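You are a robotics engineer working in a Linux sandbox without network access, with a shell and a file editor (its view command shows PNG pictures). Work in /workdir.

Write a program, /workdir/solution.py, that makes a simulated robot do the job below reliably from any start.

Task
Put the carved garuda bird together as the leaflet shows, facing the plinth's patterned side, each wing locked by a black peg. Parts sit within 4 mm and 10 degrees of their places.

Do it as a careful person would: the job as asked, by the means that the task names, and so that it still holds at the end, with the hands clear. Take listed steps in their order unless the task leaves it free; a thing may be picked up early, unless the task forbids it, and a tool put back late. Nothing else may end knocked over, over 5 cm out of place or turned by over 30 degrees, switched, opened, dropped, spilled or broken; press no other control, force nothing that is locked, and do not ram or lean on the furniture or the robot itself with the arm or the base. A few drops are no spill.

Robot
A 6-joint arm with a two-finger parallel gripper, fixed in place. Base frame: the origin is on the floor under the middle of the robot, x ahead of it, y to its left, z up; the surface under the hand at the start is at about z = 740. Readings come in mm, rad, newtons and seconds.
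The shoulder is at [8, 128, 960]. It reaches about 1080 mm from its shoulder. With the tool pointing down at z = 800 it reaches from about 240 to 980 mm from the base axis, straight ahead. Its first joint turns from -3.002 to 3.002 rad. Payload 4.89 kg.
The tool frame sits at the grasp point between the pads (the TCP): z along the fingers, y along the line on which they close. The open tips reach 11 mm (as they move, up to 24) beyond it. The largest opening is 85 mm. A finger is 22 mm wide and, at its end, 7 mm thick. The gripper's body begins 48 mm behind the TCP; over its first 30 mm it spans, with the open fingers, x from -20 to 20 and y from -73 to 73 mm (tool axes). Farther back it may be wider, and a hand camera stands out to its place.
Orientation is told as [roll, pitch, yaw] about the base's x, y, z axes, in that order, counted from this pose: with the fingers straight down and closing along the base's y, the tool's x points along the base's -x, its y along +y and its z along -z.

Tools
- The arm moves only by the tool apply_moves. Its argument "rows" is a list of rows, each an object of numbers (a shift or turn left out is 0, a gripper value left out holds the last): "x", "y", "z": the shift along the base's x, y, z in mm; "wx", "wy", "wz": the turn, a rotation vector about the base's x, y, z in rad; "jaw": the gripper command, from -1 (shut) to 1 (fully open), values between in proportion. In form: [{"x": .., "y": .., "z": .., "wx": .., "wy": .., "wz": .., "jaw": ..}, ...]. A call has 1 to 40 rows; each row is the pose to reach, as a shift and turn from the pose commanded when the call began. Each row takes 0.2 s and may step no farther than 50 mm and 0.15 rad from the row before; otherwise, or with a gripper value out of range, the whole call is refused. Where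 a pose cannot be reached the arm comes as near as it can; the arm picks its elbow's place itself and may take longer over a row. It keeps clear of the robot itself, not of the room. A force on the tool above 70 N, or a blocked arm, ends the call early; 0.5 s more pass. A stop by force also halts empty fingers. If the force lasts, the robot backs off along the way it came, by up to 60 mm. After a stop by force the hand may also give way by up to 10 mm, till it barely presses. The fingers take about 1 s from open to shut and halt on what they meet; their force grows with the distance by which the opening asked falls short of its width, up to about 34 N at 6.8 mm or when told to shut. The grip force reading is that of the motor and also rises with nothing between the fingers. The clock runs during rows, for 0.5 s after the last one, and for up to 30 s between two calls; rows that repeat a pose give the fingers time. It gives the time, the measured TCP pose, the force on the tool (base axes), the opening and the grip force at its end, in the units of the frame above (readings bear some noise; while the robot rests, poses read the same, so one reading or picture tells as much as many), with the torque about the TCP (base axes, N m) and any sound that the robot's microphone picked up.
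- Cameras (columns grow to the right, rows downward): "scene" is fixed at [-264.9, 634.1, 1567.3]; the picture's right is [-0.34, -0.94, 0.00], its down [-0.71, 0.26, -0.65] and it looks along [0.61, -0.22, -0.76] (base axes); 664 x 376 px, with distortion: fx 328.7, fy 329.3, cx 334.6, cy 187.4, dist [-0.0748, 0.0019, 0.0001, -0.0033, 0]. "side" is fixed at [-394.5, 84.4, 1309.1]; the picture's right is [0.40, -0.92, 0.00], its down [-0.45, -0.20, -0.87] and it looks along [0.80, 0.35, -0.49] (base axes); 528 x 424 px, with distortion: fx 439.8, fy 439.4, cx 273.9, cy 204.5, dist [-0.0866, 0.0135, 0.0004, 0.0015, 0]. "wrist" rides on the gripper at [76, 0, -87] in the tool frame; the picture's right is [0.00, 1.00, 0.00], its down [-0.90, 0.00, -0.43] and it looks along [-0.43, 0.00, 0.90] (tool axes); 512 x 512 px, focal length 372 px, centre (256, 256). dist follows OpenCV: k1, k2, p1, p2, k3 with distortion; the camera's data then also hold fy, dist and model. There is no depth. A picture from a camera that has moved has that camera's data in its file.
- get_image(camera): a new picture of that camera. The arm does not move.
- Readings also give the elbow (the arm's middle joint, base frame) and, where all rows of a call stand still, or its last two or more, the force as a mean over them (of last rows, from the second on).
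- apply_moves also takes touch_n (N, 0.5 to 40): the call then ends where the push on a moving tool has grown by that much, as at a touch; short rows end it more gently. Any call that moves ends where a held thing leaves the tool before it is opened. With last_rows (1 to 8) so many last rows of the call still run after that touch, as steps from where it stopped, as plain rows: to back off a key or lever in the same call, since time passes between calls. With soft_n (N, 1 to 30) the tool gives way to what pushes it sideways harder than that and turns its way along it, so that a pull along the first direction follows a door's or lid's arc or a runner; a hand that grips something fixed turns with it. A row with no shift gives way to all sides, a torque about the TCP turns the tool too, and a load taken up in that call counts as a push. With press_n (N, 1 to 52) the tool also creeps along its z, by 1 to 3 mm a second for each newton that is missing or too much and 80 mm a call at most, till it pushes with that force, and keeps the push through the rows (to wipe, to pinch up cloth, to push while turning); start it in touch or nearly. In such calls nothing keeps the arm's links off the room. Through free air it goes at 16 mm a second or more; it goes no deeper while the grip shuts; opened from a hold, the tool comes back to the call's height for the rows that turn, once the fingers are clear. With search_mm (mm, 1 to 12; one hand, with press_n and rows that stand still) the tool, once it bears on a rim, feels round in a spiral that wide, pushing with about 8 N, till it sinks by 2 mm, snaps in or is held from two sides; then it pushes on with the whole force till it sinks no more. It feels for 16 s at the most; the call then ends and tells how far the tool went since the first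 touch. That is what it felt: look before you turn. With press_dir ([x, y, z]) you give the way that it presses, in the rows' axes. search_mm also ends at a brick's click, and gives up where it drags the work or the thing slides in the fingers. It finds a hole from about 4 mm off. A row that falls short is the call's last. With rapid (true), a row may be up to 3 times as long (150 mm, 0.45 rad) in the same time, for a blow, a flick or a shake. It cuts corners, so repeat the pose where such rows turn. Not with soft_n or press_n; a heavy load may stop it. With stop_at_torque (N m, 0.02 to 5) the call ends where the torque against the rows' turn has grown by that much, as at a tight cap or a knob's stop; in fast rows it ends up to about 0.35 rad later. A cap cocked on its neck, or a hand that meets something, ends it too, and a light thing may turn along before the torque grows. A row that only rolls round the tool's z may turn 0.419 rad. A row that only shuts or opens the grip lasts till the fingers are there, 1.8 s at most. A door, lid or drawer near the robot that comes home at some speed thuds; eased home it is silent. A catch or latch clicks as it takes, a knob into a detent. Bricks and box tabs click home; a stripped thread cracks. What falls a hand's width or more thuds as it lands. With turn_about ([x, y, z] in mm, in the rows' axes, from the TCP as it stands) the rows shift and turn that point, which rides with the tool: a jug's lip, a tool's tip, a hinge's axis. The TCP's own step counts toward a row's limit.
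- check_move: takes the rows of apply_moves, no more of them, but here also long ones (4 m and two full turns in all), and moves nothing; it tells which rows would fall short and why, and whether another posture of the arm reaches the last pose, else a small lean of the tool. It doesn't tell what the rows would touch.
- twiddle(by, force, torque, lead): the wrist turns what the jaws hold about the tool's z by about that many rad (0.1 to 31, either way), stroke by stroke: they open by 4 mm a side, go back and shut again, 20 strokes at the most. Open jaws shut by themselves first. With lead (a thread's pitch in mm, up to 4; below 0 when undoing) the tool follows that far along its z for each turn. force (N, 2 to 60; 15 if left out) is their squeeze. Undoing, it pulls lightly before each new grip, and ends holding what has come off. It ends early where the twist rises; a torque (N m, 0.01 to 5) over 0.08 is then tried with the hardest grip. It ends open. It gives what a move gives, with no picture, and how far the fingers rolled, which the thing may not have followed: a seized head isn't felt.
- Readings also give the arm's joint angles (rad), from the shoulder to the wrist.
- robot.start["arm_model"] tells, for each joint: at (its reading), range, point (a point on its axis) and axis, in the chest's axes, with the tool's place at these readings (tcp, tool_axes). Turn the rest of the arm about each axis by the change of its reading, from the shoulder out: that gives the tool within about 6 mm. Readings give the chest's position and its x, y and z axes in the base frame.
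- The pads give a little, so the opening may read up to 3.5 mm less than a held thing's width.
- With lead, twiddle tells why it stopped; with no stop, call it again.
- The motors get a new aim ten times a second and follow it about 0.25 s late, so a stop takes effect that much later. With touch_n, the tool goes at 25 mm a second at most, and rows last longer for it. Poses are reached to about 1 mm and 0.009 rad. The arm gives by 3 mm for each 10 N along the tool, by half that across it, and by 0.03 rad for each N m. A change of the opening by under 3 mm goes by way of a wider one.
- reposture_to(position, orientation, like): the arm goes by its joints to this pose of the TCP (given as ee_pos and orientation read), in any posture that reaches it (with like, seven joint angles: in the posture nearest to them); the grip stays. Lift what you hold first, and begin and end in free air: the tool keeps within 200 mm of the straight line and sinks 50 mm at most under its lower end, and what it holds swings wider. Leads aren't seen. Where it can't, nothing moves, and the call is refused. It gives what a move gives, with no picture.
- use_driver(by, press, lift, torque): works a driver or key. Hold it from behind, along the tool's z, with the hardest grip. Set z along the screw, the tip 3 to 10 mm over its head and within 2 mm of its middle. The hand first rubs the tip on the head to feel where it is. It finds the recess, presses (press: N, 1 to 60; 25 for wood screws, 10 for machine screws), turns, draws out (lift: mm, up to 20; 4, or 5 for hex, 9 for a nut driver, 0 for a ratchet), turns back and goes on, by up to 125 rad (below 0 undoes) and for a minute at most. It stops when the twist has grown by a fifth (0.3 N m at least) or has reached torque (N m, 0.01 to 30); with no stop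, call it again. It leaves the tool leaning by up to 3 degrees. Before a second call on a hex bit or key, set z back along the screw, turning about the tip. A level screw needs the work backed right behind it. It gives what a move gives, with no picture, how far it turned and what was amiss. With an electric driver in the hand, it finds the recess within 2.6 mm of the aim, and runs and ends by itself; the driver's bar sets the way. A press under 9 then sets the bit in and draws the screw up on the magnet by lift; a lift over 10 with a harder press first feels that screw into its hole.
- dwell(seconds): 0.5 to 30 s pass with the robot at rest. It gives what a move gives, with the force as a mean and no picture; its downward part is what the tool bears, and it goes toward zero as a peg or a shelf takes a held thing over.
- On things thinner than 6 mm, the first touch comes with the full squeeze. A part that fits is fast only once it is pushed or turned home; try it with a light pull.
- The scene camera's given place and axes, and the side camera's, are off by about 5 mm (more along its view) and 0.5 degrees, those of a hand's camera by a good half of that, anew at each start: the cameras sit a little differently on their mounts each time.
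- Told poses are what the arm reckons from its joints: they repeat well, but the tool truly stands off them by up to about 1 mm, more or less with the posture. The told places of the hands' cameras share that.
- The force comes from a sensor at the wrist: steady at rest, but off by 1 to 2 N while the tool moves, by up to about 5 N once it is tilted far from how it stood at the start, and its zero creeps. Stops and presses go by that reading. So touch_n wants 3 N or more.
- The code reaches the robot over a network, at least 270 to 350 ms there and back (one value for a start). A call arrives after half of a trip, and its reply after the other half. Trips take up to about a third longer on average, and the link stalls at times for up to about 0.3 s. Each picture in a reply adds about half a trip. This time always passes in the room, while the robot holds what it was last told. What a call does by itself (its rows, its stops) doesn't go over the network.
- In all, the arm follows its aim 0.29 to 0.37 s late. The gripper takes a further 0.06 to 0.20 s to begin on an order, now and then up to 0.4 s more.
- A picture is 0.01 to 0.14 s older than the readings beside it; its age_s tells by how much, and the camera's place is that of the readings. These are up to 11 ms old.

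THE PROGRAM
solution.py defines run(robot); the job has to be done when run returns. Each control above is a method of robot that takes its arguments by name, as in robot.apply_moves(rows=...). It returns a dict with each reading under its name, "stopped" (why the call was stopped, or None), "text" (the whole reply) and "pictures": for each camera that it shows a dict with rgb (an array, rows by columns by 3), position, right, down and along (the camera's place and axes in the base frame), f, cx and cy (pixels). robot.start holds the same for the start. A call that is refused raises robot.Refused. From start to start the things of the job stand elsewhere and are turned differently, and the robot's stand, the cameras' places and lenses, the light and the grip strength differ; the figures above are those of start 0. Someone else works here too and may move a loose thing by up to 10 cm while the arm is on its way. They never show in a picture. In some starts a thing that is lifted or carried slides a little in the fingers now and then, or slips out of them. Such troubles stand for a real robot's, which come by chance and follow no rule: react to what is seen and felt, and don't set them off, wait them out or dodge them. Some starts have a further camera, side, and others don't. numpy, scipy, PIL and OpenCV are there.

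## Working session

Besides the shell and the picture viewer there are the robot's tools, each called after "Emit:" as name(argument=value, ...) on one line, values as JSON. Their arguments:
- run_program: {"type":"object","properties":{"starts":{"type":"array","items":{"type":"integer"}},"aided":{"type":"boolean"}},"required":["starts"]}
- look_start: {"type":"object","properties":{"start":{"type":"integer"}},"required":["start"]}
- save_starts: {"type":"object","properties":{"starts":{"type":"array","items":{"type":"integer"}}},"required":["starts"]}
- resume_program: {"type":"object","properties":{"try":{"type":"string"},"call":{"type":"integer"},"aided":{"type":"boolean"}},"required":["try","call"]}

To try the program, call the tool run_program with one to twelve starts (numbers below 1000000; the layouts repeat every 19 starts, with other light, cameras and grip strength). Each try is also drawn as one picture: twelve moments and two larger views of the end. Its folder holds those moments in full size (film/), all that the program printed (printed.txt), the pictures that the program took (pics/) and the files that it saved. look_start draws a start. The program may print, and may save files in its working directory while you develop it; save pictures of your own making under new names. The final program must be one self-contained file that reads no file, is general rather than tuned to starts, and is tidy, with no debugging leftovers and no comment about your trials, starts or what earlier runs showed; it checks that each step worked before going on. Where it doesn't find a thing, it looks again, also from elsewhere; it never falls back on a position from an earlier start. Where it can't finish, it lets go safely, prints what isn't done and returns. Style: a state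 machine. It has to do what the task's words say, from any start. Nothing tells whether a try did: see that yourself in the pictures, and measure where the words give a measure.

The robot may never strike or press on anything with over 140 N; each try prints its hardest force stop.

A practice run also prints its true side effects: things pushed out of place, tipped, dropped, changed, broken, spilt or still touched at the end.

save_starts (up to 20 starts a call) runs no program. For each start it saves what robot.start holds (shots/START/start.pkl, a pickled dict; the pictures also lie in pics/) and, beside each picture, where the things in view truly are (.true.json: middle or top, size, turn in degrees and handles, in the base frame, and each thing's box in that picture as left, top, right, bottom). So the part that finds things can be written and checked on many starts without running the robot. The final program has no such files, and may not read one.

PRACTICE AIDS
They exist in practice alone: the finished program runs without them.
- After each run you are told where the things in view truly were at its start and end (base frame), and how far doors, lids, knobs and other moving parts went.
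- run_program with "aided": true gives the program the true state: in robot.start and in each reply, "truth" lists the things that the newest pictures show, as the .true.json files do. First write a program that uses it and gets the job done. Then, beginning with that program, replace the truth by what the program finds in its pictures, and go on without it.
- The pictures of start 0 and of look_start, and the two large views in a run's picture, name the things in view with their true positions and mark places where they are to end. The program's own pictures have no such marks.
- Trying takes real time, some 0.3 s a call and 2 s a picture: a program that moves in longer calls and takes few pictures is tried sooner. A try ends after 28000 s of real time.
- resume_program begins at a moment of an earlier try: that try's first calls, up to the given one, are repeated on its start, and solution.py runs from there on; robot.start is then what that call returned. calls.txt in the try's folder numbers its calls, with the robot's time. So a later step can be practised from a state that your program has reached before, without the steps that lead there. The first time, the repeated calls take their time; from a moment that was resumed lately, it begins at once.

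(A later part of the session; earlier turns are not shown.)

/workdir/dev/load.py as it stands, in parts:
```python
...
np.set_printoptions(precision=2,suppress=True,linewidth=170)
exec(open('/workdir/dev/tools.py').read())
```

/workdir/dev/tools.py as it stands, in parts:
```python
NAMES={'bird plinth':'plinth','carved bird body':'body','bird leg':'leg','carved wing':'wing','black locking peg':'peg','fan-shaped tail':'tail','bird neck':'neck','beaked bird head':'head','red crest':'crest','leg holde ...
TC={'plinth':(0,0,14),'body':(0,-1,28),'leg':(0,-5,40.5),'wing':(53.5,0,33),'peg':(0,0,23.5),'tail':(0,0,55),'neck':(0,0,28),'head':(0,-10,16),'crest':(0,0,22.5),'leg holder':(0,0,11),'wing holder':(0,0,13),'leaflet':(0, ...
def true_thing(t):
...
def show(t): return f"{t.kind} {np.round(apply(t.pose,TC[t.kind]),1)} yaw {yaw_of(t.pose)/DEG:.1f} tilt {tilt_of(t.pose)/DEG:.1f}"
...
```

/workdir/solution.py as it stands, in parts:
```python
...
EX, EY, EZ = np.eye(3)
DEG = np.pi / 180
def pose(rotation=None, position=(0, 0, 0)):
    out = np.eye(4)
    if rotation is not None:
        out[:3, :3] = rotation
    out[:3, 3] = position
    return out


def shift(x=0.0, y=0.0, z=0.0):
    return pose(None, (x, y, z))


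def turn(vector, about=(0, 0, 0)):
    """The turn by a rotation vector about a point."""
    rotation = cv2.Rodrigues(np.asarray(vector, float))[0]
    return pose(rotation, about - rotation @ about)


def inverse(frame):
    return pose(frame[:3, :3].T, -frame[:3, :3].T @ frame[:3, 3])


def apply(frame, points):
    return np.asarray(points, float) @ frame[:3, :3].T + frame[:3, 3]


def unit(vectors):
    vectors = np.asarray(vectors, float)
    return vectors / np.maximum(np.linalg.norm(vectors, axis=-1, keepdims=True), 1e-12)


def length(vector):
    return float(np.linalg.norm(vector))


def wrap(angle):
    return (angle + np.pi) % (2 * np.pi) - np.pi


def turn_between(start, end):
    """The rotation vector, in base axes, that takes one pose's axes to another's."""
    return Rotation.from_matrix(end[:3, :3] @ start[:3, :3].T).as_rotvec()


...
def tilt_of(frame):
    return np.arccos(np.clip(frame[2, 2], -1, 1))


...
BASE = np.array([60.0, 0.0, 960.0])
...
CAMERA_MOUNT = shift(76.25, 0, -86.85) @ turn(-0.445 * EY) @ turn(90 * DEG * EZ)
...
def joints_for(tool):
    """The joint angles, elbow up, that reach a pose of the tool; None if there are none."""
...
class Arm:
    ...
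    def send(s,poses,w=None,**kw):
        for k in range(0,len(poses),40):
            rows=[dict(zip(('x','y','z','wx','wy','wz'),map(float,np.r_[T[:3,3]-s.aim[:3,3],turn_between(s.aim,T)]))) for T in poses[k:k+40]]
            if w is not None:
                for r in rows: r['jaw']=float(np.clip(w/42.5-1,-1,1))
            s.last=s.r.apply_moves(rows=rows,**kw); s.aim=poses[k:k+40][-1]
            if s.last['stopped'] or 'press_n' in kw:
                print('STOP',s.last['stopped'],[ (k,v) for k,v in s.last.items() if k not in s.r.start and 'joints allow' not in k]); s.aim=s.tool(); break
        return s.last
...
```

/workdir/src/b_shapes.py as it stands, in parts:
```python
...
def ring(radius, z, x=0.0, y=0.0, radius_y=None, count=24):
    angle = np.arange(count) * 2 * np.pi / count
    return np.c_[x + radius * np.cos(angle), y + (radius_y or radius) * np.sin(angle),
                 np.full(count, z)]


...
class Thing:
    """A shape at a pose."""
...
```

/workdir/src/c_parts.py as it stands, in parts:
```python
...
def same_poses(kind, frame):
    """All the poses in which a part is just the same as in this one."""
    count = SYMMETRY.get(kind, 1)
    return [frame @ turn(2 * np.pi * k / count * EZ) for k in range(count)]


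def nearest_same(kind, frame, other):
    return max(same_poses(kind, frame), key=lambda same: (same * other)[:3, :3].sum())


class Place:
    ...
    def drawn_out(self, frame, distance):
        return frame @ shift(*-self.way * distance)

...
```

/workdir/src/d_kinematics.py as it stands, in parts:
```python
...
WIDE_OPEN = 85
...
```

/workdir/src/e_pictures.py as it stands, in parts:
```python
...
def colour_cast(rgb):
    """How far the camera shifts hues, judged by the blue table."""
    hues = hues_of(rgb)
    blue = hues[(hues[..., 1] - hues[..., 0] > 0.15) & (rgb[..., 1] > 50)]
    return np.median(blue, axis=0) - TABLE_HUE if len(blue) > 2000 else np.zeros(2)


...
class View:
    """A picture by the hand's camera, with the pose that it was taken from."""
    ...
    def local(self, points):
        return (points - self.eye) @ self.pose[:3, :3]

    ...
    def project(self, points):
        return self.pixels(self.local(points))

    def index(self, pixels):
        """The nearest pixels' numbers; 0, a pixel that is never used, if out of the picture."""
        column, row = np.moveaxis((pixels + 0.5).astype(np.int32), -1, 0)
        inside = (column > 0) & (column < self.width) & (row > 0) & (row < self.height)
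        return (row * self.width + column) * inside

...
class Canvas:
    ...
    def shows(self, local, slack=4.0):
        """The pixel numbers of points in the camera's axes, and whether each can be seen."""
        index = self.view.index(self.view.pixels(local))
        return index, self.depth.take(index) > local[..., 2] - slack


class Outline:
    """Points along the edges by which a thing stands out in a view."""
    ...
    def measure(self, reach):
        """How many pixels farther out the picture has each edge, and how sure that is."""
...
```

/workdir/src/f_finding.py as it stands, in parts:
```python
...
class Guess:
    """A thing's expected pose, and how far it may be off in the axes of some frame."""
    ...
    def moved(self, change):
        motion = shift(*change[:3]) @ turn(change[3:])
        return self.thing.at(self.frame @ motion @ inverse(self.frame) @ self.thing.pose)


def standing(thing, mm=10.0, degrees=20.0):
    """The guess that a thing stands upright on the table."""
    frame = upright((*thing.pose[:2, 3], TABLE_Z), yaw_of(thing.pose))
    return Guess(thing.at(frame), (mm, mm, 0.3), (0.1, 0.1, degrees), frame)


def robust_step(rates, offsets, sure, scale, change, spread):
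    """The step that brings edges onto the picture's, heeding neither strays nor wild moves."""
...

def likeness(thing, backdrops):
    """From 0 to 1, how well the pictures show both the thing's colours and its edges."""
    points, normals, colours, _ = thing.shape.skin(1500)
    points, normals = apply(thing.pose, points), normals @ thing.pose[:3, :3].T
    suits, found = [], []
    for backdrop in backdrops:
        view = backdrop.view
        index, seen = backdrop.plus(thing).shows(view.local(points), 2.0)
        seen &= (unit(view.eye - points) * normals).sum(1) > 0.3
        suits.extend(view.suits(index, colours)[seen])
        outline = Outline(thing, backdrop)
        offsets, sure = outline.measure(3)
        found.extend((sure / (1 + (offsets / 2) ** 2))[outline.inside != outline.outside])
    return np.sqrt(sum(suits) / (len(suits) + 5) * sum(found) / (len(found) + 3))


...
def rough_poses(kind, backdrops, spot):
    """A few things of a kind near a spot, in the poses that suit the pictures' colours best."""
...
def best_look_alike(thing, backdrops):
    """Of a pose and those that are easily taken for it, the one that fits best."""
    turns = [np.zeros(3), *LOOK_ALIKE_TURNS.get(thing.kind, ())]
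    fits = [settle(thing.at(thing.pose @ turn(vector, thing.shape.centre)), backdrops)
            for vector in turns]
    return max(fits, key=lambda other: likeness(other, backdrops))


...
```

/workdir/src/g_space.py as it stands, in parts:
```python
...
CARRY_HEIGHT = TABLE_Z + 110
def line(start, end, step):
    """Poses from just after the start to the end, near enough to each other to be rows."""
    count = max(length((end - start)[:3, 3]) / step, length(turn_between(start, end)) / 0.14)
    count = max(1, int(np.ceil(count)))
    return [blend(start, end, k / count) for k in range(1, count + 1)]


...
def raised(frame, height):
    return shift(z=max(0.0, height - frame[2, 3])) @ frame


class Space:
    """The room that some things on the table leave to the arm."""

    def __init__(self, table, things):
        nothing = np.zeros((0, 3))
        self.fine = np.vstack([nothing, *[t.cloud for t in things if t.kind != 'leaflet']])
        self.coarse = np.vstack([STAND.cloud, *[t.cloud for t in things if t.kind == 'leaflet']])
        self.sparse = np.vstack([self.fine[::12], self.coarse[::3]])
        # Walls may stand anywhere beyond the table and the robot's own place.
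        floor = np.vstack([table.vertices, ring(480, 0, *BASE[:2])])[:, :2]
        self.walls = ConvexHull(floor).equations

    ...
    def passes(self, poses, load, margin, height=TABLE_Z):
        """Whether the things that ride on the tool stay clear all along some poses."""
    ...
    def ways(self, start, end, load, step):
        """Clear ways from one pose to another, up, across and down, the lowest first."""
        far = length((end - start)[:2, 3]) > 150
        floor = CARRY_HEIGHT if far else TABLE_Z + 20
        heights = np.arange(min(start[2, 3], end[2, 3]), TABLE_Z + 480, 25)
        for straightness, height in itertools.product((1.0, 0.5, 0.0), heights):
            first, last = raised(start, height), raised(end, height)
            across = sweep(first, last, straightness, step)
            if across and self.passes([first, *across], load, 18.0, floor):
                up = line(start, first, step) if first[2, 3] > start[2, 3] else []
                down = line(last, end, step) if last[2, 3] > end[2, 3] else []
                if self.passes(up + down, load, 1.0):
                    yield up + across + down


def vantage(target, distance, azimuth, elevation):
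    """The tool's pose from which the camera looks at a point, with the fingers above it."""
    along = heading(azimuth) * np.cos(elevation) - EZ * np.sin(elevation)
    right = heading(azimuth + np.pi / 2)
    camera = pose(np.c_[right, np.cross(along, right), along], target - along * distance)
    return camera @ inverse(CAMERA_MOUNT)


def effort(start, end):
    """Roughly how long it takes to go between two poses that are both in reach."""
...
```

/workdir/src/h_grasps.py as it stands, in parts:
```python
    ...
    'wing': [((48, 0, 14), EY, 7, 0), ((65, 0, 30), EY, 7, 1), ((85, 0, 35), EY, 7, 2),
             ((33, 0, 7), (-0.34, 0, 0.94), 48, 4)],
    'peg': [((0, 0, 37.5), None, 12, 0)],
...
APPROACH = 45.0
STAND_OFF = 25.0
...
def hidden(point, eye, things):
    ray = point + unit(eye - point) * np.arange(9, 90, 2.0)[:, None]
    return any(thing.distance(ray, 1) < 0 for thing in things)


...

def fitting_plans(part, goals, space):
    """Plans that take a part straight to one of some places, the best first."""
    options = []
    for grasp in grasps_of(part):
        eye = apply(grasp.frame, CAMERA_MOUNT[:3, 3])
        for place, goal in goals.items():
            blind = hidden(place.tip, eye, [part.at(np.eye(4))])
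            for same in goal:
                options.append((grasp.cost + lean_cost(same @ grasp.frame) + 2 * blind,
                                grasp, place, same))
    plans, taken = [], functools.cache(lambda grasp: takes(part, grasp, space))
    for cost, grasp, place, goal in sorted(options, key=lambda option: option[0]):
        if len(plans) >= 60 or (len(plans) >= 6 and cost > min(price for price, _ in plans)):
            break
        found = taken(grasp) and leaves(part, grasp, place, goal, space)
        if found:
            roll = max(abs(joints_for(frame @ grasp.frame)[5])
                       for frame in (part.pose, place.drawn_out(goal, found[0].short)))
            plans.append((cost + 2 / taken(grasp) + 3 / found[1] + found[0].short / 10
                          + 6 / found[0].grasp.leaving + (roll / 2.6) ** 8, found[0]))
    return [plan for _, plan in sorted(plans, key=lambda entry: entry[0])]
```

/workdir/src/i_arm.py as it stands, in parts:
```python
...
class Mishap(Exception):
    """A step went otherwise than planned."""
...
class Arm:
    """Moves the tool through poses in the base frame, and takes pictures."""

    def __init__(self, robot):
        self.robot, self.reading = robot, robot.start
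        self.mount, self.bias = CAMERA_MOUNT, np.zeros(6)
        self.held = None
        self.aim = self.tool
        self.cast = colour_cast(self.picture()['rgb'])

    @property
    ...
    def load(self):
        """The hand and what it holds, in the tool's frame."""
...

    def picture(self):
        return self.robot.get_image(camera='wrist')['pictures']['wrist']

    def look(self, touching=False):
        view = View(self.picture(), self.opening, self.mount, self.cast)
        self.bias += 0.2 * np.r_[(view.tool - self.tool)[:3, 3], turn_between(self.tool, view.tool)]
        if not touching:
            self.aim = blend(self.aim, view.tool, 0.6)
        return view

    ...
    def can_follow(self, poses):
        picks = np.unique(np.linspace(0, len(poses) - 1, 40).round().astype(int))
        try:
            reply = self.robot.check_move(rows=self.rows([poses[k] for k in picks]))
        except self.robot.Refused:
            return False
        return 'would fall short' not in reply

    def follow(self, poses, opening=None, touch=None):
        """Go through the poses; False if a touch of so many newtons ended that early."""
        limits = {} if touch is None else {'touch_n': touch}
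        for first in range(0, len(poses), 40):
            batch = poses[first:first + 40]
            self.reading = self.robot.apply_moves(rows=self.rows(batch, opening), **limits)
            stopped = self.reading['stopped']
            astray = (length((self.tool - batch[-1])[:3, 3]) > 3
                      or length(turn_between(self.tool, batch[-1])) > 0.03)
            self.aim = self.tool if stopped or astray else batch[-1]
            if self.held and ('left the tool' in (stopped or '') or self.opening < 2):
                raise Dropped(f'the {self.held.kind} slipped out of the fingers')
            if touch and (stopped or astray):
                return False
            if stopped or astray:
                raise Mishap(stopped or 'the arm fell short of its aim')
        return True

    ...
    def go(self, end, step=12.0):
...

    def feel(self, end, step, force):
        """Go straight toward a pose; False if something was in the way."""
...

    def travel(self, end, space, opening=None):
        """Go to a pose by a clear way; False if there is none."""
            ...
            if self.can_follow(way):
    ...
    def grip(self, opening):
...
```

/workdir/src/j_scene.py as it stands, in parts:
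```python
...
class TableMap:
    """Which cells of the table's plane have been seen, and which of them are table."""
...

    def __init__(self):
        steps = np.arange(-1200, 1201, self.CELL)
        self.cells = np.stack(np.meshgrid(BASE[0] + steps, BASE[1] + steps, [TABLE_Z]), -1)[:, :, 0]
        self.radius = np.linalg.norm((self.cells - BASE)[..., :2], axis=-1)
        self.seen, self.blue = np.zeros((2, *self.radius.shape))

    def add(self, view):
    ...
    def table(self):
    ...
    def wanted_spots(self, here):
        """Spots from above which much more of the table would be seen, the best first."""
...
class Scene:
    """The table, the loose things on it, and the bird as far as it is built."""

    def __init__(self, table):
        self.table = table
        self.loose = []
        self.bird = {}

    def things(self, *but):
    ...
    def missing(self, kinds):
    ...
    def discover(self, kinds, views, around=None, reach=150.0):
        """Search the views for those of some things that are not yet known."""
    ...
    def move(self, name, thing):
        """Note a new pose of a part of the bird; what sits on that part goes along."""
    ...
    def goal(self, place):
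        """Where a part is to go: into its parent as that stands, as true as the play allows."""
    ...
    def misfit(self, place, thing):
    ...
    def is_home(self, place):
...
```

View /workdir/tmp/r.png

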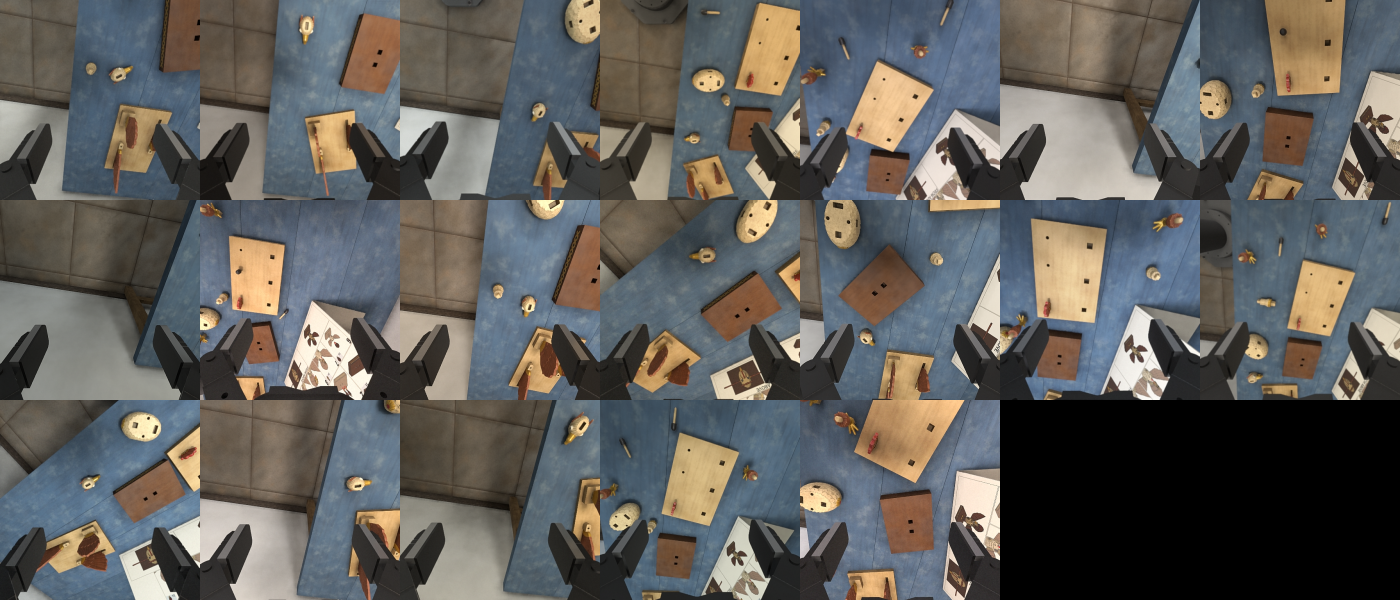

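```bash
cd /workdir && python3 - <<'E'
import re
def sub(fn,a,b):
    s=open(fn).read(); assert s.count(a)==1,(fn,a,s.count(a)); open(fn,'w').write(s.replace(a,b))
sub('dev/tools.py',"(53.5,0,33)","(51.5,0,33)")
sub('src/i_arm.py',"""        self.held = None
        self.aim = self.tool
        self.cast = colour_cast(self.picture()['rgb'])
""","""        self.held, self.casts = None, []
        self.aim = self.tool
""")
sub('src/i_arm.py',"""    def picture(self):
        return self.robot.get_image(camera='wrist')['pictures']['wrist']

    def look(self, touching=False):
        view = View(self.picture(), self.opening, self.mount, self.cast)
""","""    def look(self, touching=False):
        picture = self.robot.get_image(camera='wrist')['pictures']['wrist']
        self.casts.append(colour_cast(picture['rgb']))
        view = View(picture, self.opening, self.mount, np.median(self.casts, axis=0))
""")
sub('src/g_space.py',"""    def __init__(self, table, things):
        nothing""","""    def __init__(self, table, things, floor=TABLE_Z + 20):
        self.floor = floor
        nothing""")
sub('src/g_space.py',"""        floor = np.vstack([table.vertices, ring(480, 0, *BASE[:2])])[:, :2]
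        self.walls = ConvexHull(floor).equations""","""        room = np.vstack([table.vertices, ring(480, 0, *BASE[:2])])[:, :2]
        self.walls = ConvexHull(room).equations""")
sub('src/g_space.py',"floor = CARRY_HEIGHT if far else TABLE_Z + 20","floor = max(self.floor, CARRY_HEIGHT * far)")
sub('src/h_grasps.py',"((33, 0, 7), (-0.34, 0, 0.94), 48, 4)]","((33, 0, 7), (-0.34, 0, 0.94), 48, 4), ((82, 0, 32), (-0.67, 0, 0.74), 68, 5)]")
E
cat > src/k_lookout.py <<'E'


# ----------------------------------------------------------------------------
# Looking: the pictures that keep the scene true.
# ----------------------------------------------------------------------------

SURVEY_HEIGHT = TABLE_Z + 350

# How far each part may sit off its seat through the play in its joint, in mm and degrees.
PLAY = collections.defaultdict(lambda: ((0.25, 0.25, 0.3), (1.5, 1.5, 3)),
                               leg=((0.25, 0.25, 0.3), (0.5, 0.5, 3)),
                               body=((0.8, 1.5, 0.3), (1.5, 0.7, 2)),
                               wing=((0.7, 0.3, 0.3), (2, 2, 2)),
                               peg=((0.2, 0.2, 0.3), (0.7, 0.7, 0.1)))


def true_mount(plinth, backdrops):
    """Where the camera sits on the hand, judged by views of the plinth from all sides."""
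    guess = Guess(plinth, (10, 10, 0.5), (0.1, 0.1, 5))
    spread = np.r_[guess.spread, 4, 4, 4, 0.01, 0.01, 0.01]
    change = np.zeros(12)
    for reach in (16, 10, 6, 4, 3, 2):
        thing, rates, measures = guess.moved(change[:6]), [], []
        for backdrop in backdrops(CAMERA_MOUNT @ shift(*change[6:9]) @ turn(change[9:])):
            view, outline = backdrop.view, Outline(thing, backdrop, 5.0)
            rates.append(np.c_[outline.rates(thing.centre),
                               -outline.rates(view.eye) @ np.kron(np.eye(2), view.pose[:3, :3])])
            measures.append(outline.measure(reach))
        offsets, sure = np.hstack(measures)
        change += robust_step(np.vstack(rates), offsets, sure / 10, reach / 3, change, spread)
    return CAMERA_MOUNT @ shift(*change[6:9]) @ turn(change[9:]), guess.moved(change[:6])


def in_sight(thing, backdrop):
    return backdrop.shows(backdrop.view.local(thing.cloud))[1].mean() > 0.6


def nudged(thing, mm, degrees):
    """The guess that a thing rests as it did, but shifted and turned a little."""
    if thing.kind in FURNITURE:
        return standing(thing, mm, degrees)
    return Guess(thing, (mm, mm, mm / 8), (degrees / 4, degrees / 4, degrees))


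class Lookout:
    """Takes pictures with the hand's camera, and keeps the scene true to them."""

    def __init__(self, arm, scene):
        self.arm, self.scene = arm, scene

    def view_of(self, target, distance, elevation, space, screens=(), earlier=(), apart=55):
        """A view of a point, from the nearest side that is well apart from the earlier views."""
        sides = [np.arctan2(*view.pose[1::-1, 0]) - np.pi / 2 for view in earlier]
        options = []
        for azimuth, steeper, farther in itertools.product(np.arange(0, 360, 15) * DEG,
                                                           (0, 12, 25), (1, 1.3)):
            tool = vantage(target, distance * farther, azimuth, (elevation + steeper) * DEG)
            if joints_for(tool) is not None:
                crowding = sum(max(0, apart - abs(wrap(azimuth - side)) / DEG) for side in sides)
                options.append((effort(self.arm.aim, tool) + steeper / 8 + 6 * farther + crowding / 6,
                                tool))
        for _, tool in sorted(options, key=lambda option: option[0]):
            if (space.passes([tool], self.arm.load, 20, space.floor)
                    and not hidden(target, apply(tool, CAMERA_MOUNT[:3, 3]), screens)
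                    and self.arm.travel(tool, space, WIDE_OPEN)):
                return self.arm.look()
        return None

    def views_of(self, target, distance, elevations, screens=(), apart=55):
        space, views = self.scene.space(), []
        for elevation in elevations:
            view = self.view_of(target, distance, elevation, space, screens, views, apart)
            views += [view] if view else []
        if not views:
            raise Mishap('there is no room to look from')
        return views

    def survey(self):
        """Views of the whole table from above everything that stands on it."""
        self.arm.go(raised(self.arm.aim, SURVEY_HEIGHT), 40)
        chart, views, view = TableMap(), [], self.arm.look()
        while view and len(views) < 20:
            views.append(view)
            chart.add(view)
            self.scene.table = chart.table()
            space = Space(self.scene.table, [], SURVEY_HEIGHT - 65)
            spots = [spot for spot in chart.wanted_spots(view.eye)
                     if all(unit(other.local(spot))[2] < 0.95 for other in views)]
            fresh = (self.view_of(spot, 450, 80, space) for spot in spots[:40])
            view = next(filter(None, fresh), None)
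        return views

    def calibrate(self, earlier):
        """Measure the camera's place on the hand, and put earlier views right by it."""
        def backdrops(mount):
            for view in views + earlier:
                view.pose = view.tool @ mount
            return self.scene.backdrops(views, plinth)

        plinth = self.scene.bird['plinth']
        views = self.views_of(plinth.centre, 250, (45, 85, 45, 65, 45),
                              self.scene.things(plinth), apart=65)
        self.arm.mount, fitted = true_mount(plinth, backdrops)
        if likeness(fitted, backdrops(self.arm.mount)) < LEAST_LIKENESS:
            self.arm.mount = CAMERA_MOUNT
            raise Mishap('the plinth is not where it was')
        self.scene.bird['plinth'] = fitted
        return views

    def review(self, views, *but):
        """Fit the loose things that are in sight anew, and seek those that have gone."""
        scene = self.scene
        for thing in [thing for thing in scene.loose if thing not in but]:
            near = [view for view in views if view.index(view.project(thing.centre))
                    and length(view.eye - thing.centre) < 520]
            backdrops = [backdrop for backdrop in scene.backdrops(near[-4:], thing)
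                         if in_sight(thing, backdrop)]
            if backdrops:
                fitted = fit(nudged(thing, 4, 6), backdrops)
                merit = likeness(fitted, backdrops)
                if merit > LEAST_LIKENESS:
                    thing.pose = fitted.pose
                elif merit < 0.25:
                    scene.loose.remove(thing)
                    scene.lost.append(thing)

    def locate(self, part):
        """Measure a loose part from close by."""
        scene = self.scene
        views = self.views_of(part.centre, 140 + part.shape.radius, (38, 60, 38), scene.things(part))
        self.review(views, part)
        backdrops = scene.backdrops(views, part)
        fits = [best_look_alike(thing, backdrops)
                for thing in (part, rough_poses(part.kind, backdrops, part.centre)[0])]
        merits = [likeness(thing, backdrops) for thing in fits]
        if max(merits) < LEAST_LIKENESS:
            scene.loose.remove(part)
            scene.lost.append(part)
            raise Mishap(f'the {part.kind} is not where it was')
        part.pose = fits[np.argmax(merits)].pose

    def track_bird(self, views, also=()):
        """Fit the plinth, and then each part on it within the play of its joint."""
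        scene = self.scene
        for name in scene.bird:
            thing = scene.bird[name]
            if name == 'plinth':
                guess = standing(thing, 3, 2)
            else:
                place = PLACES[name]
                gap = 0 if scene.is_home(place) else scene.misfit(place, thing)[0]
                seat = place.drawn_out(scene.bird[place.parent].pose @ place.seat, gap)
                guess = Guess(thing.at(seat), *PLAY[thing.kind], seat)
            scene.move(name, fit(guess, scene.backdrops(views, thing, also=also)))

    def find_seated(self, place, views):
        """The part in a place, however far in it is; None if the views don't show it there."""
        scene = self.scene
        backdrops = scene.backdrops(views, scene.bird.get(place.name))
        mm, degrees = PLAY[place.kind]
        fits = []
        for gap in np.arange(0, place.depth, 4):
            seat = place.drawn_out(scene.bird[place.parent].pose @ place.seat, gap)
            guess = Guess(Thing(place.kind, seat), mm + 3 * np.abs(place.way), np.multiply(degrees, 2), seat)
            fits.append(fit(guess, backdrops))
        merits = [likeness(thing, backdrops) for thing in fits]
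        return fits[np.argmax(merits)] if max(merits) > LEAST_LIKENESS else None

    def track_held(self, view, grasp, mm, degrees):
        """The held part as a view shows it, in the tool's frame, and how sure that is."""
        held = self.arm.held.at(view.tool @ self.arm.held.pose)
        pinch = pose(view.tool[:3, :3], apply(held.pose, grasp.point))
        backdrops = self.scene.backdrops([view])
        held = fit(Guess(held, mm, degrees, pinch), backdrops)
        return held.at(inverse(view.tool) @ held.pose), likeness(held, backdrops)
E
cat > src/l_job.py <<'E'


# ----------------------------------------------------------------------------
# The job, as a state machine. Each state's method returns the next state.
# ----------------------------------------------------------------------------

State = enum.Enum('State', 'SURVEY CHOOSE SEARCH LOCATE PICK CARRY INSERT SET_DOWN '
                           'RELEASE CHECK RECOVER FINISH GIVE_UP DONE')
HOVER = 6.0
MOST_MISHAPS = 8


class Job:
    def __init__(self, robot):
        self.arm, self.scene = Arm(robot), Scene()
        self.lookout = Lookout(self.arm, self.scene)
        self.part = self.plan = None
        self.mishaps = 0

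    def step(self, state):
        try:
            return getattr(self, state.name.lower())()
        except Mishap as mishap:
            print(f'{state.name}: {mishap}')
            self.mishaps += 1
            return State.RECOVER if self.mishaps < MOST_MISHAPS else State.GIVE_UP

    def undone(self):
        return [place for place in PLACES.values() if not self.scene.is_home(place)]

    def survey(self):
        scene = self.scene
        views = self.lookout.survey()
        scene.discover(FURNITURE + PARTS, views)
        if 'plinth' not in scene.bird:
            raise Mishap('the plinth is not to be seen')
        self.lookout.review(views + self.lookout.calibrate(views))
        return State.CHOOSE

    def choose(self):
        scene, undone = self.scene, self.undone()
        if not undone:
            return State.FINISH
        parts = [thing for thing in scene.loose if thing.kind == undone[0].kind]
        if not parts:
            return State.SEARCH
        self.part = max(parts, key=lambda part: tilt_of(part.pose))
        return State.LOCATE

    def search(self):
        self.scene.discover(FURNITURE + PARTS, self.lookout.survey())
        self.mishaps += 1
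        return State.CHOOSE if self.mishaps < MOST_MISHAPS else State.GIVE_UP

    def locate(self):
        scene, part = self.scene, self.part
        self.lookout.locate(part)
        goals = {place: same_poses(part.kind, scene.goal(place))
                 for place in self.undone() if place.kind == part.kind and place.name not in scene.bird}
        for self.plan in fitting_plans(part, goals, scene.space(part))[:12]:
            grasp = self.plan.grasp
            if self.arm.travel(part.pose @ grasp.frame @ shift(z=-APPROACH), scene.space(), grasp.taking):
                return State.PICK
        raise Mishap(f'the {part.kind} is out of reach')

    def pick(self):
        arm, scene, part, grasp = self.arm, self.scene, self.part, self.plan.grasp
        backdrops = scene.backdrops([arm.look()], part)
        fitted = fit(nudged(part, 0.7, 1), backdrops)
        if likeness(fitted, backdrops) < LEAST_LIKENESS:
            raise Mishap(f'the {part.kind} has been moved')
        part.pose = fitted.pose
        if not arm.feel(part.pose @ grasp.frame, 4, 8):
            raise Mishap(f'something is in the way to the {part.kind}')
        arm.grip(0)
        if abs(arm.opening - grasp.width) > 4:
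            raise Mishap(f'the fingers missed the {part.kind}')
        scene.loose.remove(part)
        arm.held = part.at(inverse(grasp.frame))
        arm.held = self.lookout.track_held(arm.look(True), grasp, (0.5, 0.3, 0.1), (0.5, 0.5, 2))[0]
        return State.CARRY

    def carry(self):
        arm, plan = self.arm, self.plan
        arm.go(shift(z=45) @ arm.aim)
        start = plan.place.drawn_out(plan.goal, plan.place.depth + STAND_OFF)
        if not arm.travel(start @ inverse(arm.held.pose), self.scene.space()):
            raise Mishap('there is no way to the bird')
        return State.INSERT

    def sight(self, touching=False):
        arm, plan = self.arm, self.plan
        view = arm.look(touching)
        arm.held, merit = self.lookout.track_held(view, plan.grasp, (0.5, 0.2, 0.1), (0.5, 2, 2))
        held = arm.held.at(view.tool @ arm.held.pose)
        self.lookout.track_bird([view], [held])
        plan.goal = nearest_same(held.kind, self.scene.goal(plan.place), plan.goal)
        return plan.place.misfit(held.pose, plan.goal)

    def tool_at(self, gap):
        return self.plan.place.drawn_out(self.plan.goal, gap) @ inverse(self.arm.held.pose)

    def insert(self):
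        arm, plan, place = self.arm, self.plan, self.plan.place
        self.sight()
        for attempt in range(4):
            arm.go(self.tool_at(place.depth + HOVER), 6)
            self.sight()
            mouth = self.tool_at(place.depth + 3)
            arm.follow([mouth] + line(mouth, self.tool_at(plan.short - 1), 2), touch=6)
            gap, beside, angle = self.sight(True)
            if gap < place.depth - 5:
                return State.RELEASE
        raise Mishap(f'the {place.name} does not go in')

    def release(self):
        arm = self.arm
        held, arm.held = arm.held, None
        self.scene.bird[self.plan.place.name] = held.at(arm.tool @ held.pose)
        arm.grip(self.plan.grasp.leaving)
        arm.go(arm.aim @ shift(z=-APPROACH), 8)
        return State.CHECK

    def check(self):
        scene, place = self.scene, self.plan.place
        part = scene.bird[place.name]
        views = self.lookout.views_of(part.pose[:3, 3] + 25 * EZ, 200, (35, 45))
        self.lookout.track_bird(views)
        seated = self.lookout.find_seated(place, views)
        if not seated:
            del scene.bird[place.name]
            raise Mishap(f'the {place.name} is not in its place')
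        scene.bird[place.name] = seated
        if not scene.is_home(place):
            return State.GIVE_UP
        return State.CHOOSE

    def recover(self):
        arm = self.arm
        if arm.held and arm.opening > 2:
            return State.GIVE_UP
        arm.held = None
        arm.go(shift(z=40) @ arm.aim)
        return State.CHOOSE if 'plinth' in self.scene.bird else State.GIVE_UP

    def finish(self):
        return State.DONE

    def give_up(self):
        print('Not done:', ', '.join(place.name for place in self.undone()))
        return State.DONE


def run(robot):
    job, state = Job(robot), State.SURVEY
    while state is not State.DONE:
        state = job.step(state)
E
python3 - <<'E'
def sub(fn,a,b):
    s=open(fn).read(); assert s.count(a)==1,(fn,a,s.count(a)); open(fn,'w').write(s.replace(a,b))
sub('/workdir/src/j_scene.py',"""    def __init__(self, table):
        self.table = table
        self.loose = []
""","""    def __init__(self):
        self.table = None
        self.loose, self.lost = [], []
""")
sub('/workdir/src/h_grasps.py',"np.arange(9, 90, 2.0)[:, None]","np.arange(9, length(eye - point), 2.0)[:, None]")
E
cat > dev/trace.py <<'E'


# ---- development trace ----
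import sys, time, pickle, os, io, traceback, resource
np.set_printoptions(precision=2, suppress=True, linewidth=200)
cv2.setNumThreads(1)
exec(open('/workdir/dev/tools.py').read())
class Tap:
    def __init__(s, robot): s.r = robot; s.start = robot.start; s.Refused = robot.Refused; s.n = 0; s.truth = robot.start.get('truth'); s.clock = 0; s.pics = 0
    def __getattr__(s, name):
        def call(**kw):
            t = time.time()
            try: o = getattr(s.r, name)(**kw)
            except s.Refused as e:
                s.n += 1; print(f'    #{s.n} {name} REFUSED {e}'); raise
            s.n += 1; s.truth = o.get('truth') or s.truth; s.clock = o.get('clock', s.clock)
            if name == 'apply_moves':
                r = kw['rows'][-1]
                print(f"    #{s.n} move {len(kw['rows'])} {np.round([r[k] for k in 'xyz'],1)} j{r.get('jaw',9):.1f} t{kw.get('touch_n')} -> {o['ee_pos']} F{o['force']} w{o['width']} {o['stopped'] or ''}", *[f'{k}:{v}' for k, v in o.items() if k not in s.start and 'joints allow' not in k and k != 'mean force'])
            elif name == 'get_image':
                s.pic = o['pictures'][kw['camera']]
            elif name == 'check_move':
                if 'would fall short' in o: print(f'    #{s.n} check', o['text'][:200])
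            else: print(f'    #{s.n} {name}', o['text'][:200].replace('\n', ' '))
            return o
        return call
def truth_near(kind, p):
    c = [t for t in (TAP.truth or []) if NAMES.get(t['name']) == kind]
    return min(c, key=lambda t: length(np.array(t['centre']) - p)) if c else None
def vs(thing):
    c = apply(thing.pose, TC[thing.kind]); t = truth_near(thing.kind, c)
    return show(thing) + (f" | err {np.round(c - t['centre'], 1)} tyaw {t['yaw']:.0f} ttilt {t['tilt']}" if t else '')
def wrap_fn(owner, name, after):
    f = owner[name] if isinstance(owner, dict) else getattr(owner, name)
    def g(*a, **k):
        t = time.process_time(); o = f(*a, **k); after(o, time.process_time() - t, *a, **k); return o
    if isinstance(owner, dict): owner[name] = g
    else: setattr(owner, name, g)
def on_look(v, dt, arm, *a, **k):
    v.n = TAP.n; os.makedirs('v', exist_ok=True)
    p = dict(TAP.pic); p['rgb'] = cv2.imencode('.png', p['rgb'], [cv2.IMWRITE_PNG_COMPRESSION, 1])[1]
    dump(dict(pic=p, opening=arm.opening, mount=arm.mount, cast=np.median(arm.casts, axis=0), truth=TAP.truth, job=JOB), f'v/{TAP.n:04d}.pkl')
    print(f'    #{TAP.n} look eye {np.round(v.eye)}')
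def on_like(o, dt, thing, B):
    if sys._getframe(2).f_code.co_name in ('<lambda>',): return
    print(f'      like {o:.2f} [{sys._getframe(2).f_code.co_name}] {vs(thing)}')
def on_sight(o, dt, job, *a, **k):
    pl = job.plan.place; H = job.arm.tool @ job.arm.held.pose; G = nearest_same(pl.kind, job.plan.goal, H)
    g0 = inverse(job.plan.grasp.frame); h = job.arm.held.pose
    print(f'  sight {dt:.1f}s out {o[0] - pl.depth:.1f} gap {o[0]:.1f} tipoff {apply(inverse(G) @ H, pl.tip) - pl.tip} ang {o[2] / DEG:.1f} inhand {apply(h, job.plan.grasp.point) - apply(g0, job.plan.grasp.point)} {turn_between(g0, h) / DEG}')
    for n in {'plinth', pl.parent}: print('      ', vs(job.scene.bird[n]))
def on_plans(o, dt, part, *a, **k):
    print(f'  plans {len(o)} {dt:.1f}s')
    for p in o[:1]:
        g = p.grasp; print(f'     {p.place and p.place.name} w{g.width} open {g.taking}/{g.leaving} cost {g.cost:.1f} short {p.short} tcp {g.frame[:3, 3]} z {g.frame[:3, 2]} y {g.frame[:3, 1]} lean {np.arccos(-(part.pose @ g.frame)[2, 2] * .99999) / DEG:.0f}/{np.arccos(-(p.goal @ g.frame)[2, 2] * .99999) / DEG:.0f}')
def on_seated(o, dt, lk, place, *a, **k):
    if o: m = lk.scene.misfit(place, o); print(f'  SEATED {place.name} gap {m[0]:.2f} beside {m[1]:.2f} ang {m[2] / DEG:.1f} {vs(o)}')
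wrap_fn(Arm, 'look', on_look); wrap_fn(globals(), 'likeness', on_like); wrap_fn(Job, 'sight', on_sight)
wrap_fn(Lookout, 'find_seated', on_seated)
for _n in ('fitting_plans', 'resting_plans'):
    if _n in globals(): wrap_fn(globals(), _n, on_plans)
def run(robot):
    global TAP, JOB
    out = sys.stdout; sys.stdout = open('log.txt', 'w', buffering=1)
    TAP = Tap(robot); JOB = job = Job(TAP); state = State.SURVEY; t0 = time.time()
    if RESUME:
        d = undump(RESUME, TAP); JOB = job = d['job']; state = State[d['state']]; TAP.n = d['n']
    try:
        while state is not State.DONE:
            os.makedirs('s', exist_ok=True); dump(dict(job=job, state=state.name, n=TAP.n), f's/{TAP.n:04d}_{state.name}.pkl')
            print(f'== {state.name} {job.part and job.part.kind} #{TAP.n} clock {TAP.clock} cpu {time.process_time():.0f} real {time.time() - t0:.0f}')
            if eval(STOP): break
            last, state = state, job.step(state)
            if last.name in ('SURVEY', 'SEARCH', 'CALIBRATE', 'FINISH'):
                D = inverse(CAMERA_MOUNT) @ job.arm.mount; print('  mount', D[:3, 3], turn_between(np.eye(4), D) / DEG, 'missing', job.scene.missing(FURNITURE + PARTS))
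                for t in job.scene.things(): print('   HAVE', vs(t))
    except Exception:
        traceback.print_exc(file=sys.stdout); traceback.print_exc(file=out)
    msg = f'END {state.name} undone {[p.name for p in job.undone()]} clock {TAP.clock} cpu {time.process_time():.0f} real {time.time() - t0:.0f} MB {resource.getrusage(0).ru_maxrss // 1024}'
    print(msg); print(msg, file=out); sys.stdout = out
E
cat >> dev/tools.py <<'E'
import pickle
def _pid(o):
    if isinstance(o,type) and globals().get(o.__name__) is o and o.__name__ not in('Rotation',): return ('class',o.__name__)
    if isinstance(o,Shape):
        for k,s in SHAPES.items():
            if s is o: return ('shape',k)
    if isinstance(o,Place) and o.name in PLACES: return ('place',o.name)
    if type(o).__name__=='Tap': return ('robot',0)
    if isinstance(o,enum.Enum): return ('state',o.name)
    if isinstance(o,View): return ('view',0)
def dump(o,fn):
    class P(pickle.Pickler):
        def persistent_id(s,o): return _pid(o)
    with open(fn,'wb') as f: P(f).dump(o)
def undump(fn,robot=None):
    class U(pickle.Unpickler):
        def persistent_load(s,p): return {'class':lambda n:globals()[n],'shape':SHAPES.get,'place':PLACES.get,'robot':lambda n:robot,'state':lambda n:State[n],'view':lambda n:None}[p[0]](p[1])
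    return U(open(fn,'rb')).load()
def rundir(r):
    import glob
    return sorted(glob.glob(f'/workdir/runs/*{r}' if '_' in str(r) else f'/workdir/runs/{int(r):03d}_*'))[-1]
def getv(r,n,mount=None):
    d=undump(f'{rundir(r)}/v/{n:04d}.pkl'); p=d['pic']; p['rgb']=cv2.imdecode(p['rgb'],1)
    v=View(p,d['opening'],d['mount'] if mount is None else mount,d['cast']); v.job=d['job']; v.truth=d['truth']; v.n=n
    return v
def vnums(r):
    import os
    return sorted(int(f[:4]) for f in os.listdir(rundir(r)+'/v'))
def gets(r,n):
    import glob
    return undump([f for f in sorted(glob.glob(rundir(r)+'/s/*'),key=os.path.getmtime) if int(f.split('/')[-1][:4])>=n][0])['job']
E
cat > dev/build.sh <<'E'
#!/bin/bash
# usage: build.sh [STOP expr] [resume pickle]
cd /workdir
cat src/*.py > solution.py
python3 - "$1" "$2" >> solution.py <<'P'
import sys
print(f'\nSTOP = {sys.argv[1] or "False"!r}\nRESUME = {sys.argv[2] and "/workdir/"+sys.argv[2]!r}')
P
cat dev/trace.py >> solution.py
python3 -c "import solution" && echo built
E
cat > dev/sub.py <<'E'
def sub(fn,a,b):
    import glob
    fn=glob.glob(f'/workdir/src/{fn}_*.py')[0] if len(fn)==1 else '/workdir/'+fn
    s=open(fn).read(); assert s.count(a)==1,(fn,a,s.count(a)); open(fn,'w').write(s.replace(a,b))
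E
chmod +x dev/build.sh; dev/build.sh
```

```text
built
```

Emit:
run_program(starts=[0], aided=true)

```text
start 0: the program ran to its end; ended at 555 s after 335 calls; force stops 0; side effects: none; picture: runs/008_start0/film.png
truly, at the start (base frame, mm): bird plinth middle [429.0, 527.0, 754.0], turned 5.0 degrees; carved bird body middle [327.0, 385.0, 768.0], turned -81.0 degrees; bird leg middle [234.0, 418.0, 780.0], turned -96.0 degrees; carved wing middle [719.0, 493.0, 793.0], turned 171.0 degrees; black locking peg middle [-22.0, 587.0, 745.0], turned 113.0 degrees; bird leg middle [159.0, 390.0, 780.0], turned -64.0 degrees; carved wing middle [802.0, 383.0, 793.0], turned -9.0 degrees; black locking peg middle [72.0, 391.0, 746.0], turned -102.0 degrees; fan-shaped tail middle [654.0, 402.0, 807.0], turned -9.0 degrees; bird neck middle [512.0, 304.0, 768.0], turned -33.0 degrees; beaked bird head middle [523.0, 379.0, 756.0], turned -151.0 degrees; red crest middle [198.0, 520.0, 773.0], turned -33.0 degrees; wing holder middle [751.0, 437.0, 753.0], turned -9.0 degrees
truly, at the end (base frame, mm): bird plinth middle [429.0, 527.0, 754.0], turned 5.0 degrees; carved bird body middle [427.0, 533.0, 846.0], turned 5.0 degrees; bird leg middle [413.0, 525.0, 791.0], turned 5.0 degrees; carved wing middle [337.0, 493.0, 768.0], turned -155.0 degrees; black locking peg middle [-22.0, 587.0, 745.0], turned 113.0 degrees; bird leg middle [443.0, 528.0, 791.0], turned 5.0 degrees; carved wing middle [738.0, 567.0, 753.0], turned -173.0 degrees; black locking peg middle [72.0, 391.0, 746.0], turned -102.0 degrees; fan-shaped tail middle [654.0, 403.0, 807.0], turned -9.0 degrees; bird neck middle [512.0, 304.0, 768.0], turned -33.0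 degrees; beaked bird head middle [523.0, 379.0, 756.0], turned -151.0 degrees; red crest middle [198.0, 520.0, 773.0], turned -33.0 degrees
END DONE undone ['left wing', 'right wing', 'left peg', 'right peg', 'tail', 'neck', 'head', 'crest'] clock 554.4 cpu 1702 real 2017 MB 281
```

```bash
cd /workdir && grep -E "^==|HAVE|mount|SEATED|plans|^[A-Z_]+:" runs/008_start0/log.txt | cut -c1-170 | head -90
```

```text
== SURVEY None #0 clock 0 cpu 0 real 0
  mount [-2.29 -0.33 -0.23] [-0.11  0.15  0.14] missing []
   HAVE plinth [429.4 526.1 753.8] yaw 4.9 tilt 0.1 | err [ 0.4 -0.9 -0.2] tyaw 5 ttilt 0
   HAVE wing holder [750.  437.  753.4] yaw -9.4 tilt 0.1 | err [-1.  -0.   0.4] tyaw -9 ttilt 0
   HAVE leg holder [157.3 595.  751.9] yaw -33.1 tilt 0.0 | err [-0.7 -1.   0.9] tyaw -33 ttilt 0
   HAVE leaflet [500.1 740.1 872.3] yaw -7.0 tilt 0.3 | err [ 2.1 -1.9 -0.7] tyaw -7 ttilt 0
   HAVE wing [800.1 383.  792.8] yaw -9.8 tilt 1.3 | err [-1.9 -0.  -0.2] tyaw -9 ttilt 0
   HAVE wing [722.5 491.6 790.8] yaw 170.7 tilt 1.1 | err [ 3.5 -1.4 -2.2] tyaw 171 ttilt 0
   HAVE tail [652.2 400.7 807.7] yaw -9.4 tilt 1.7 | err [-1.8 -1.3  0.7] tyaw -9 ttilt 0
   HAVE body [324.6 384.3 768.3] yaw -81.4 tilt 0.3 | err [-2.4 -0.7  0.3] tyaw -81 ttilt 0
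   HAVE head [521.6 378.1 756.2] yaw -151.8 tilt 0.9 | err [-1.4 -0.9  0.2] tyaw -151 ttilt 0
   HAVE leg [232.9 416.4 780.9] yaw -92.1 tilt 1.7 | err [-1.1 -1.6  0.9] tyaw -96 ttilt 0
   HAVE leg [158.4 389.  781.2] yaw -59.0 tilt 1.2 | err [-0.6 -1.   1.2] tyaw -64 ttilt 0
   HAVE neck [509.7 303.4 768.5] yaw 45.1 tilt 0.1 | err [-2.3 -0.6  0.5] tyaw -33 ttilt 0
   HAVE crest [199.6 520.1 770.5] yaw 148.1 tilt 43.1 | err [ 1.6  0.1 -2.5] tyaw -33 ttilt 0
   HAVE peg [ 71.5 390.1 746.8] yaw 33.1 tilt 91.0 | err [-0.5 -0.9  0.8] tyaw -102 ttilt 90
   HAVE peg [-21.3 586.1 746.6] yaw -81.2 tilt 89.2 | err [ 0.7 -0.9  1.6] tyaw 113 ttilt 83
== CHOOSE None #172 clock 152.9 cpu 34 real 129
== LOCATE leg #172 clock 152.9 cpu 34 real 129
  plans 60 1.5s
== PICK leg #183 clock 174.4 cpu 37 real 142
== CARRY leg #187 clock 180.1 cpu 37 real 146
== INSERT leg #190 clock 189.2 cpu 37 real 151
== RELEASE leg #195 clock 196.0 cpu 38 real 157
== CHECK leg #197 clock 200.6 cpu 38 real 159
  SEATED right leg gap 0.60 beside 0.20 ang 0.5 leg [414.7 524.2 792. ] yaw 4.5 tilt 0.2 | err [-0.3 -0.8  1. ] tyaw 5 ttilt 0
== CHOOSE leg #203 clock 206.5 cpu 38 real 164
== LOCATE leg #203 clock 206.5 cpu 38 real 164
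  plans 18 0.8s
== PICK leg #214 clock 227.9 cpu 41 real 176
== CARRY leg #218 clock 233.6 cpu 41 real 180
== INSERT leg #221 clock 241.7 cpu 41 real 185
== RELEASE leg #226 clock 248.3 cpu 41 real 191
== CHECK leg #228 clock 253.4 cpu 41 real 193
  SEATED left leg gap 0.45 beside 0.26 ang 0.4 leg [444.4 527.5 791.5] yaw 5.3 tilt 0.3 | err [ 0.4 -0.5  0.5] tyaw 6 ttilt 0
== CHOOSE leg #234 clock 260.1 cpu 42 real 198
== LOCATE body #234 clock 260.1 cpu 42 real 198
  plans 22 0.5s
== PICK body #245 clock 278.6 cpu 45 real 209
== CARRY body #249 clock 285.0 cpu 45 real 214
== INSERT body #252 clock 292.4 cpu 45 real 221
== RELEASE body #257 clock 299.3 cpu 46 real 231
== CHECK body #259 clock 304.4 cpu 46 real 235
  SEATED body gap 1.13 beside 0.33 ang 0.4 body [428.6 531.6 845.7] yaw 5.0 tilt 0.4 | err [ 0.6 -1.4 -0.3] tyaw 5 ttilt 0
== CHOOSE body #265 clock 311.8 cpu 47 real 241
== LOCATE wing #265 clock 311.8 cpu 47 real 241
  plans 24 0.7s
== PICK wing #276 clock 332.7 cpu 49 real 255
== CARRY wing #280 clock 338.4 cpu 49 real 260
== INSERT wing #283 clock 345.4 cpu 49 real 263
== RELEASE wing #288 clock 352.2 cpu 50 real 270
== CHECK wing #290 clock 356.9 cpu 50 real 272
CHECK: the left wing is not in its place
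== RECOVER wing #296 clock 364.5 cpu 51 real 277
== CHOOSE wing #297 clock 367.6 cpu 51 real 278
== LOCATE wing #297 clock 367.6 cpu 51 real 278
  plans 52 1.1s
== PICK wing #308 clock 386.9 cpu 53 real 289
== CARRY wing #312 clock 393.1 cpu 53 real 293
== INSERT wing #315 clock 401.6 cpu 53 real 299
== RELEASE wing #320 clock 407.5 cpu 54 real 307
== CHECK wing #322 clock 412.2 cpu 54 real 310
CHECK: the right wing is not in its place
== RECOVER wing #328 clock 421.1 cpu 55 real 317
== CHOOSE wing #329 clock 424.2 cpu 55 real 318
== SEARCH wing #329 clock 424.2 cpu 55 real 318
  mount [-2.29 -0.33 -0.23] [-0.11  0.15  0.14] missing ['wing']
   HAVE plinth [428.4 525.5 753.6] yaw 5.0 tilt 0.2 | err [-0.6 -1.5 -0.4] tyaw 5 ttilt 0
   HAVE leg [413.1 524.4 791.3] yaw 4.7 tilt 0.2 | err [ 0.1 -0.6  0.3] tyaw 5 ttilt 0
   HAVE leg [443.3 527.  791.3] yaw 4.7 tilt 0.1 | err [ 0.3 -1.   0.3] tyaw 5 ttilt 0
   HAVE body [427.5 531.2 845.4] yaw 4.4 tilt 0.1 | err [ 0.5 -1.8 -0.6] tyaw 5 ttilt 0
   HAVE wing holder [750.1 435.7 751.9] yaw -9.5 tilt 0.1
   HAVE leg holder [158.5 598.5 751.2] yaw -33.4 tilt 0.1 | err [0.5 2.5 0.2] tyaw -33 ttilt 0
   HAVE leaflet [500.1 740.1 872.3] yaw -7.0 tilt 0.3 | err [ 2.1 -1.9 -0.7] tyaw -7 ttilt 0
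   HAVE tail [652.6 401.2 806.7] yaw -9.7 tilt 0.6 | err [-1.4 -1.8 -0.3] tyaw -9 ttilt 0
   HAVE head [523.6 377.2 756.2] yaw -151.4 tilt 0.8 | err [ 0.6 -1.8  0.2] tyaw -151 ttilt 0
   HAVE neck [509.7 303.4 768.5] yaw 45.1 tilt 0.1 | err [-2.3 -0.6  0.5] tyaw -33 ttilt 0
   HAVE crest [200.9 519.7 773.4] yaw 140.8 tilt 43.2 | err [ 2.9 -0.3  0.4] tyaw -33 ttilt 0
   HAVE peg [ 71.2 390.7 746.9] yaw 32.8 tilt 90.3 | err [-0.8 -0.3  0.9] tyaw -102 ttilt 90
   HAVE peg [-21.3 586.1 746.6] yaw -81.2 tilt 89.2 | err [ 0.7 -0.9  1.6] tyaw 113 ttilt 83
   HAVE wing [337.2 494.3 768. ] yaw -135.6 tilt 82.9 | err [0.2 1.3 0. ] tyaw -155 ttilt 83
== CHOOSE wing #331 clock 426.0 cpu 558 real 832
== LOCATE wing #331 clock 426.0 cpu 558 real 832
LOCATE: there is no room to look from
== RECOVER wing #331 clock 426.0 cpu 793 real 1069
== CHOOSE wing #332 clock 458.4 cpu 793 real 1077
== LOCATE wing #332 clock 458.4 cpu 793 real 1077
LOCATE: there is no room to look from
== RECOVER wing #332 clock 458.4 cpu 1024 real 1308
== CHOOSE wing #333 clock 490.4 cpu 1024 real 1316
```

View /workdir/runs/008_start0/film.png

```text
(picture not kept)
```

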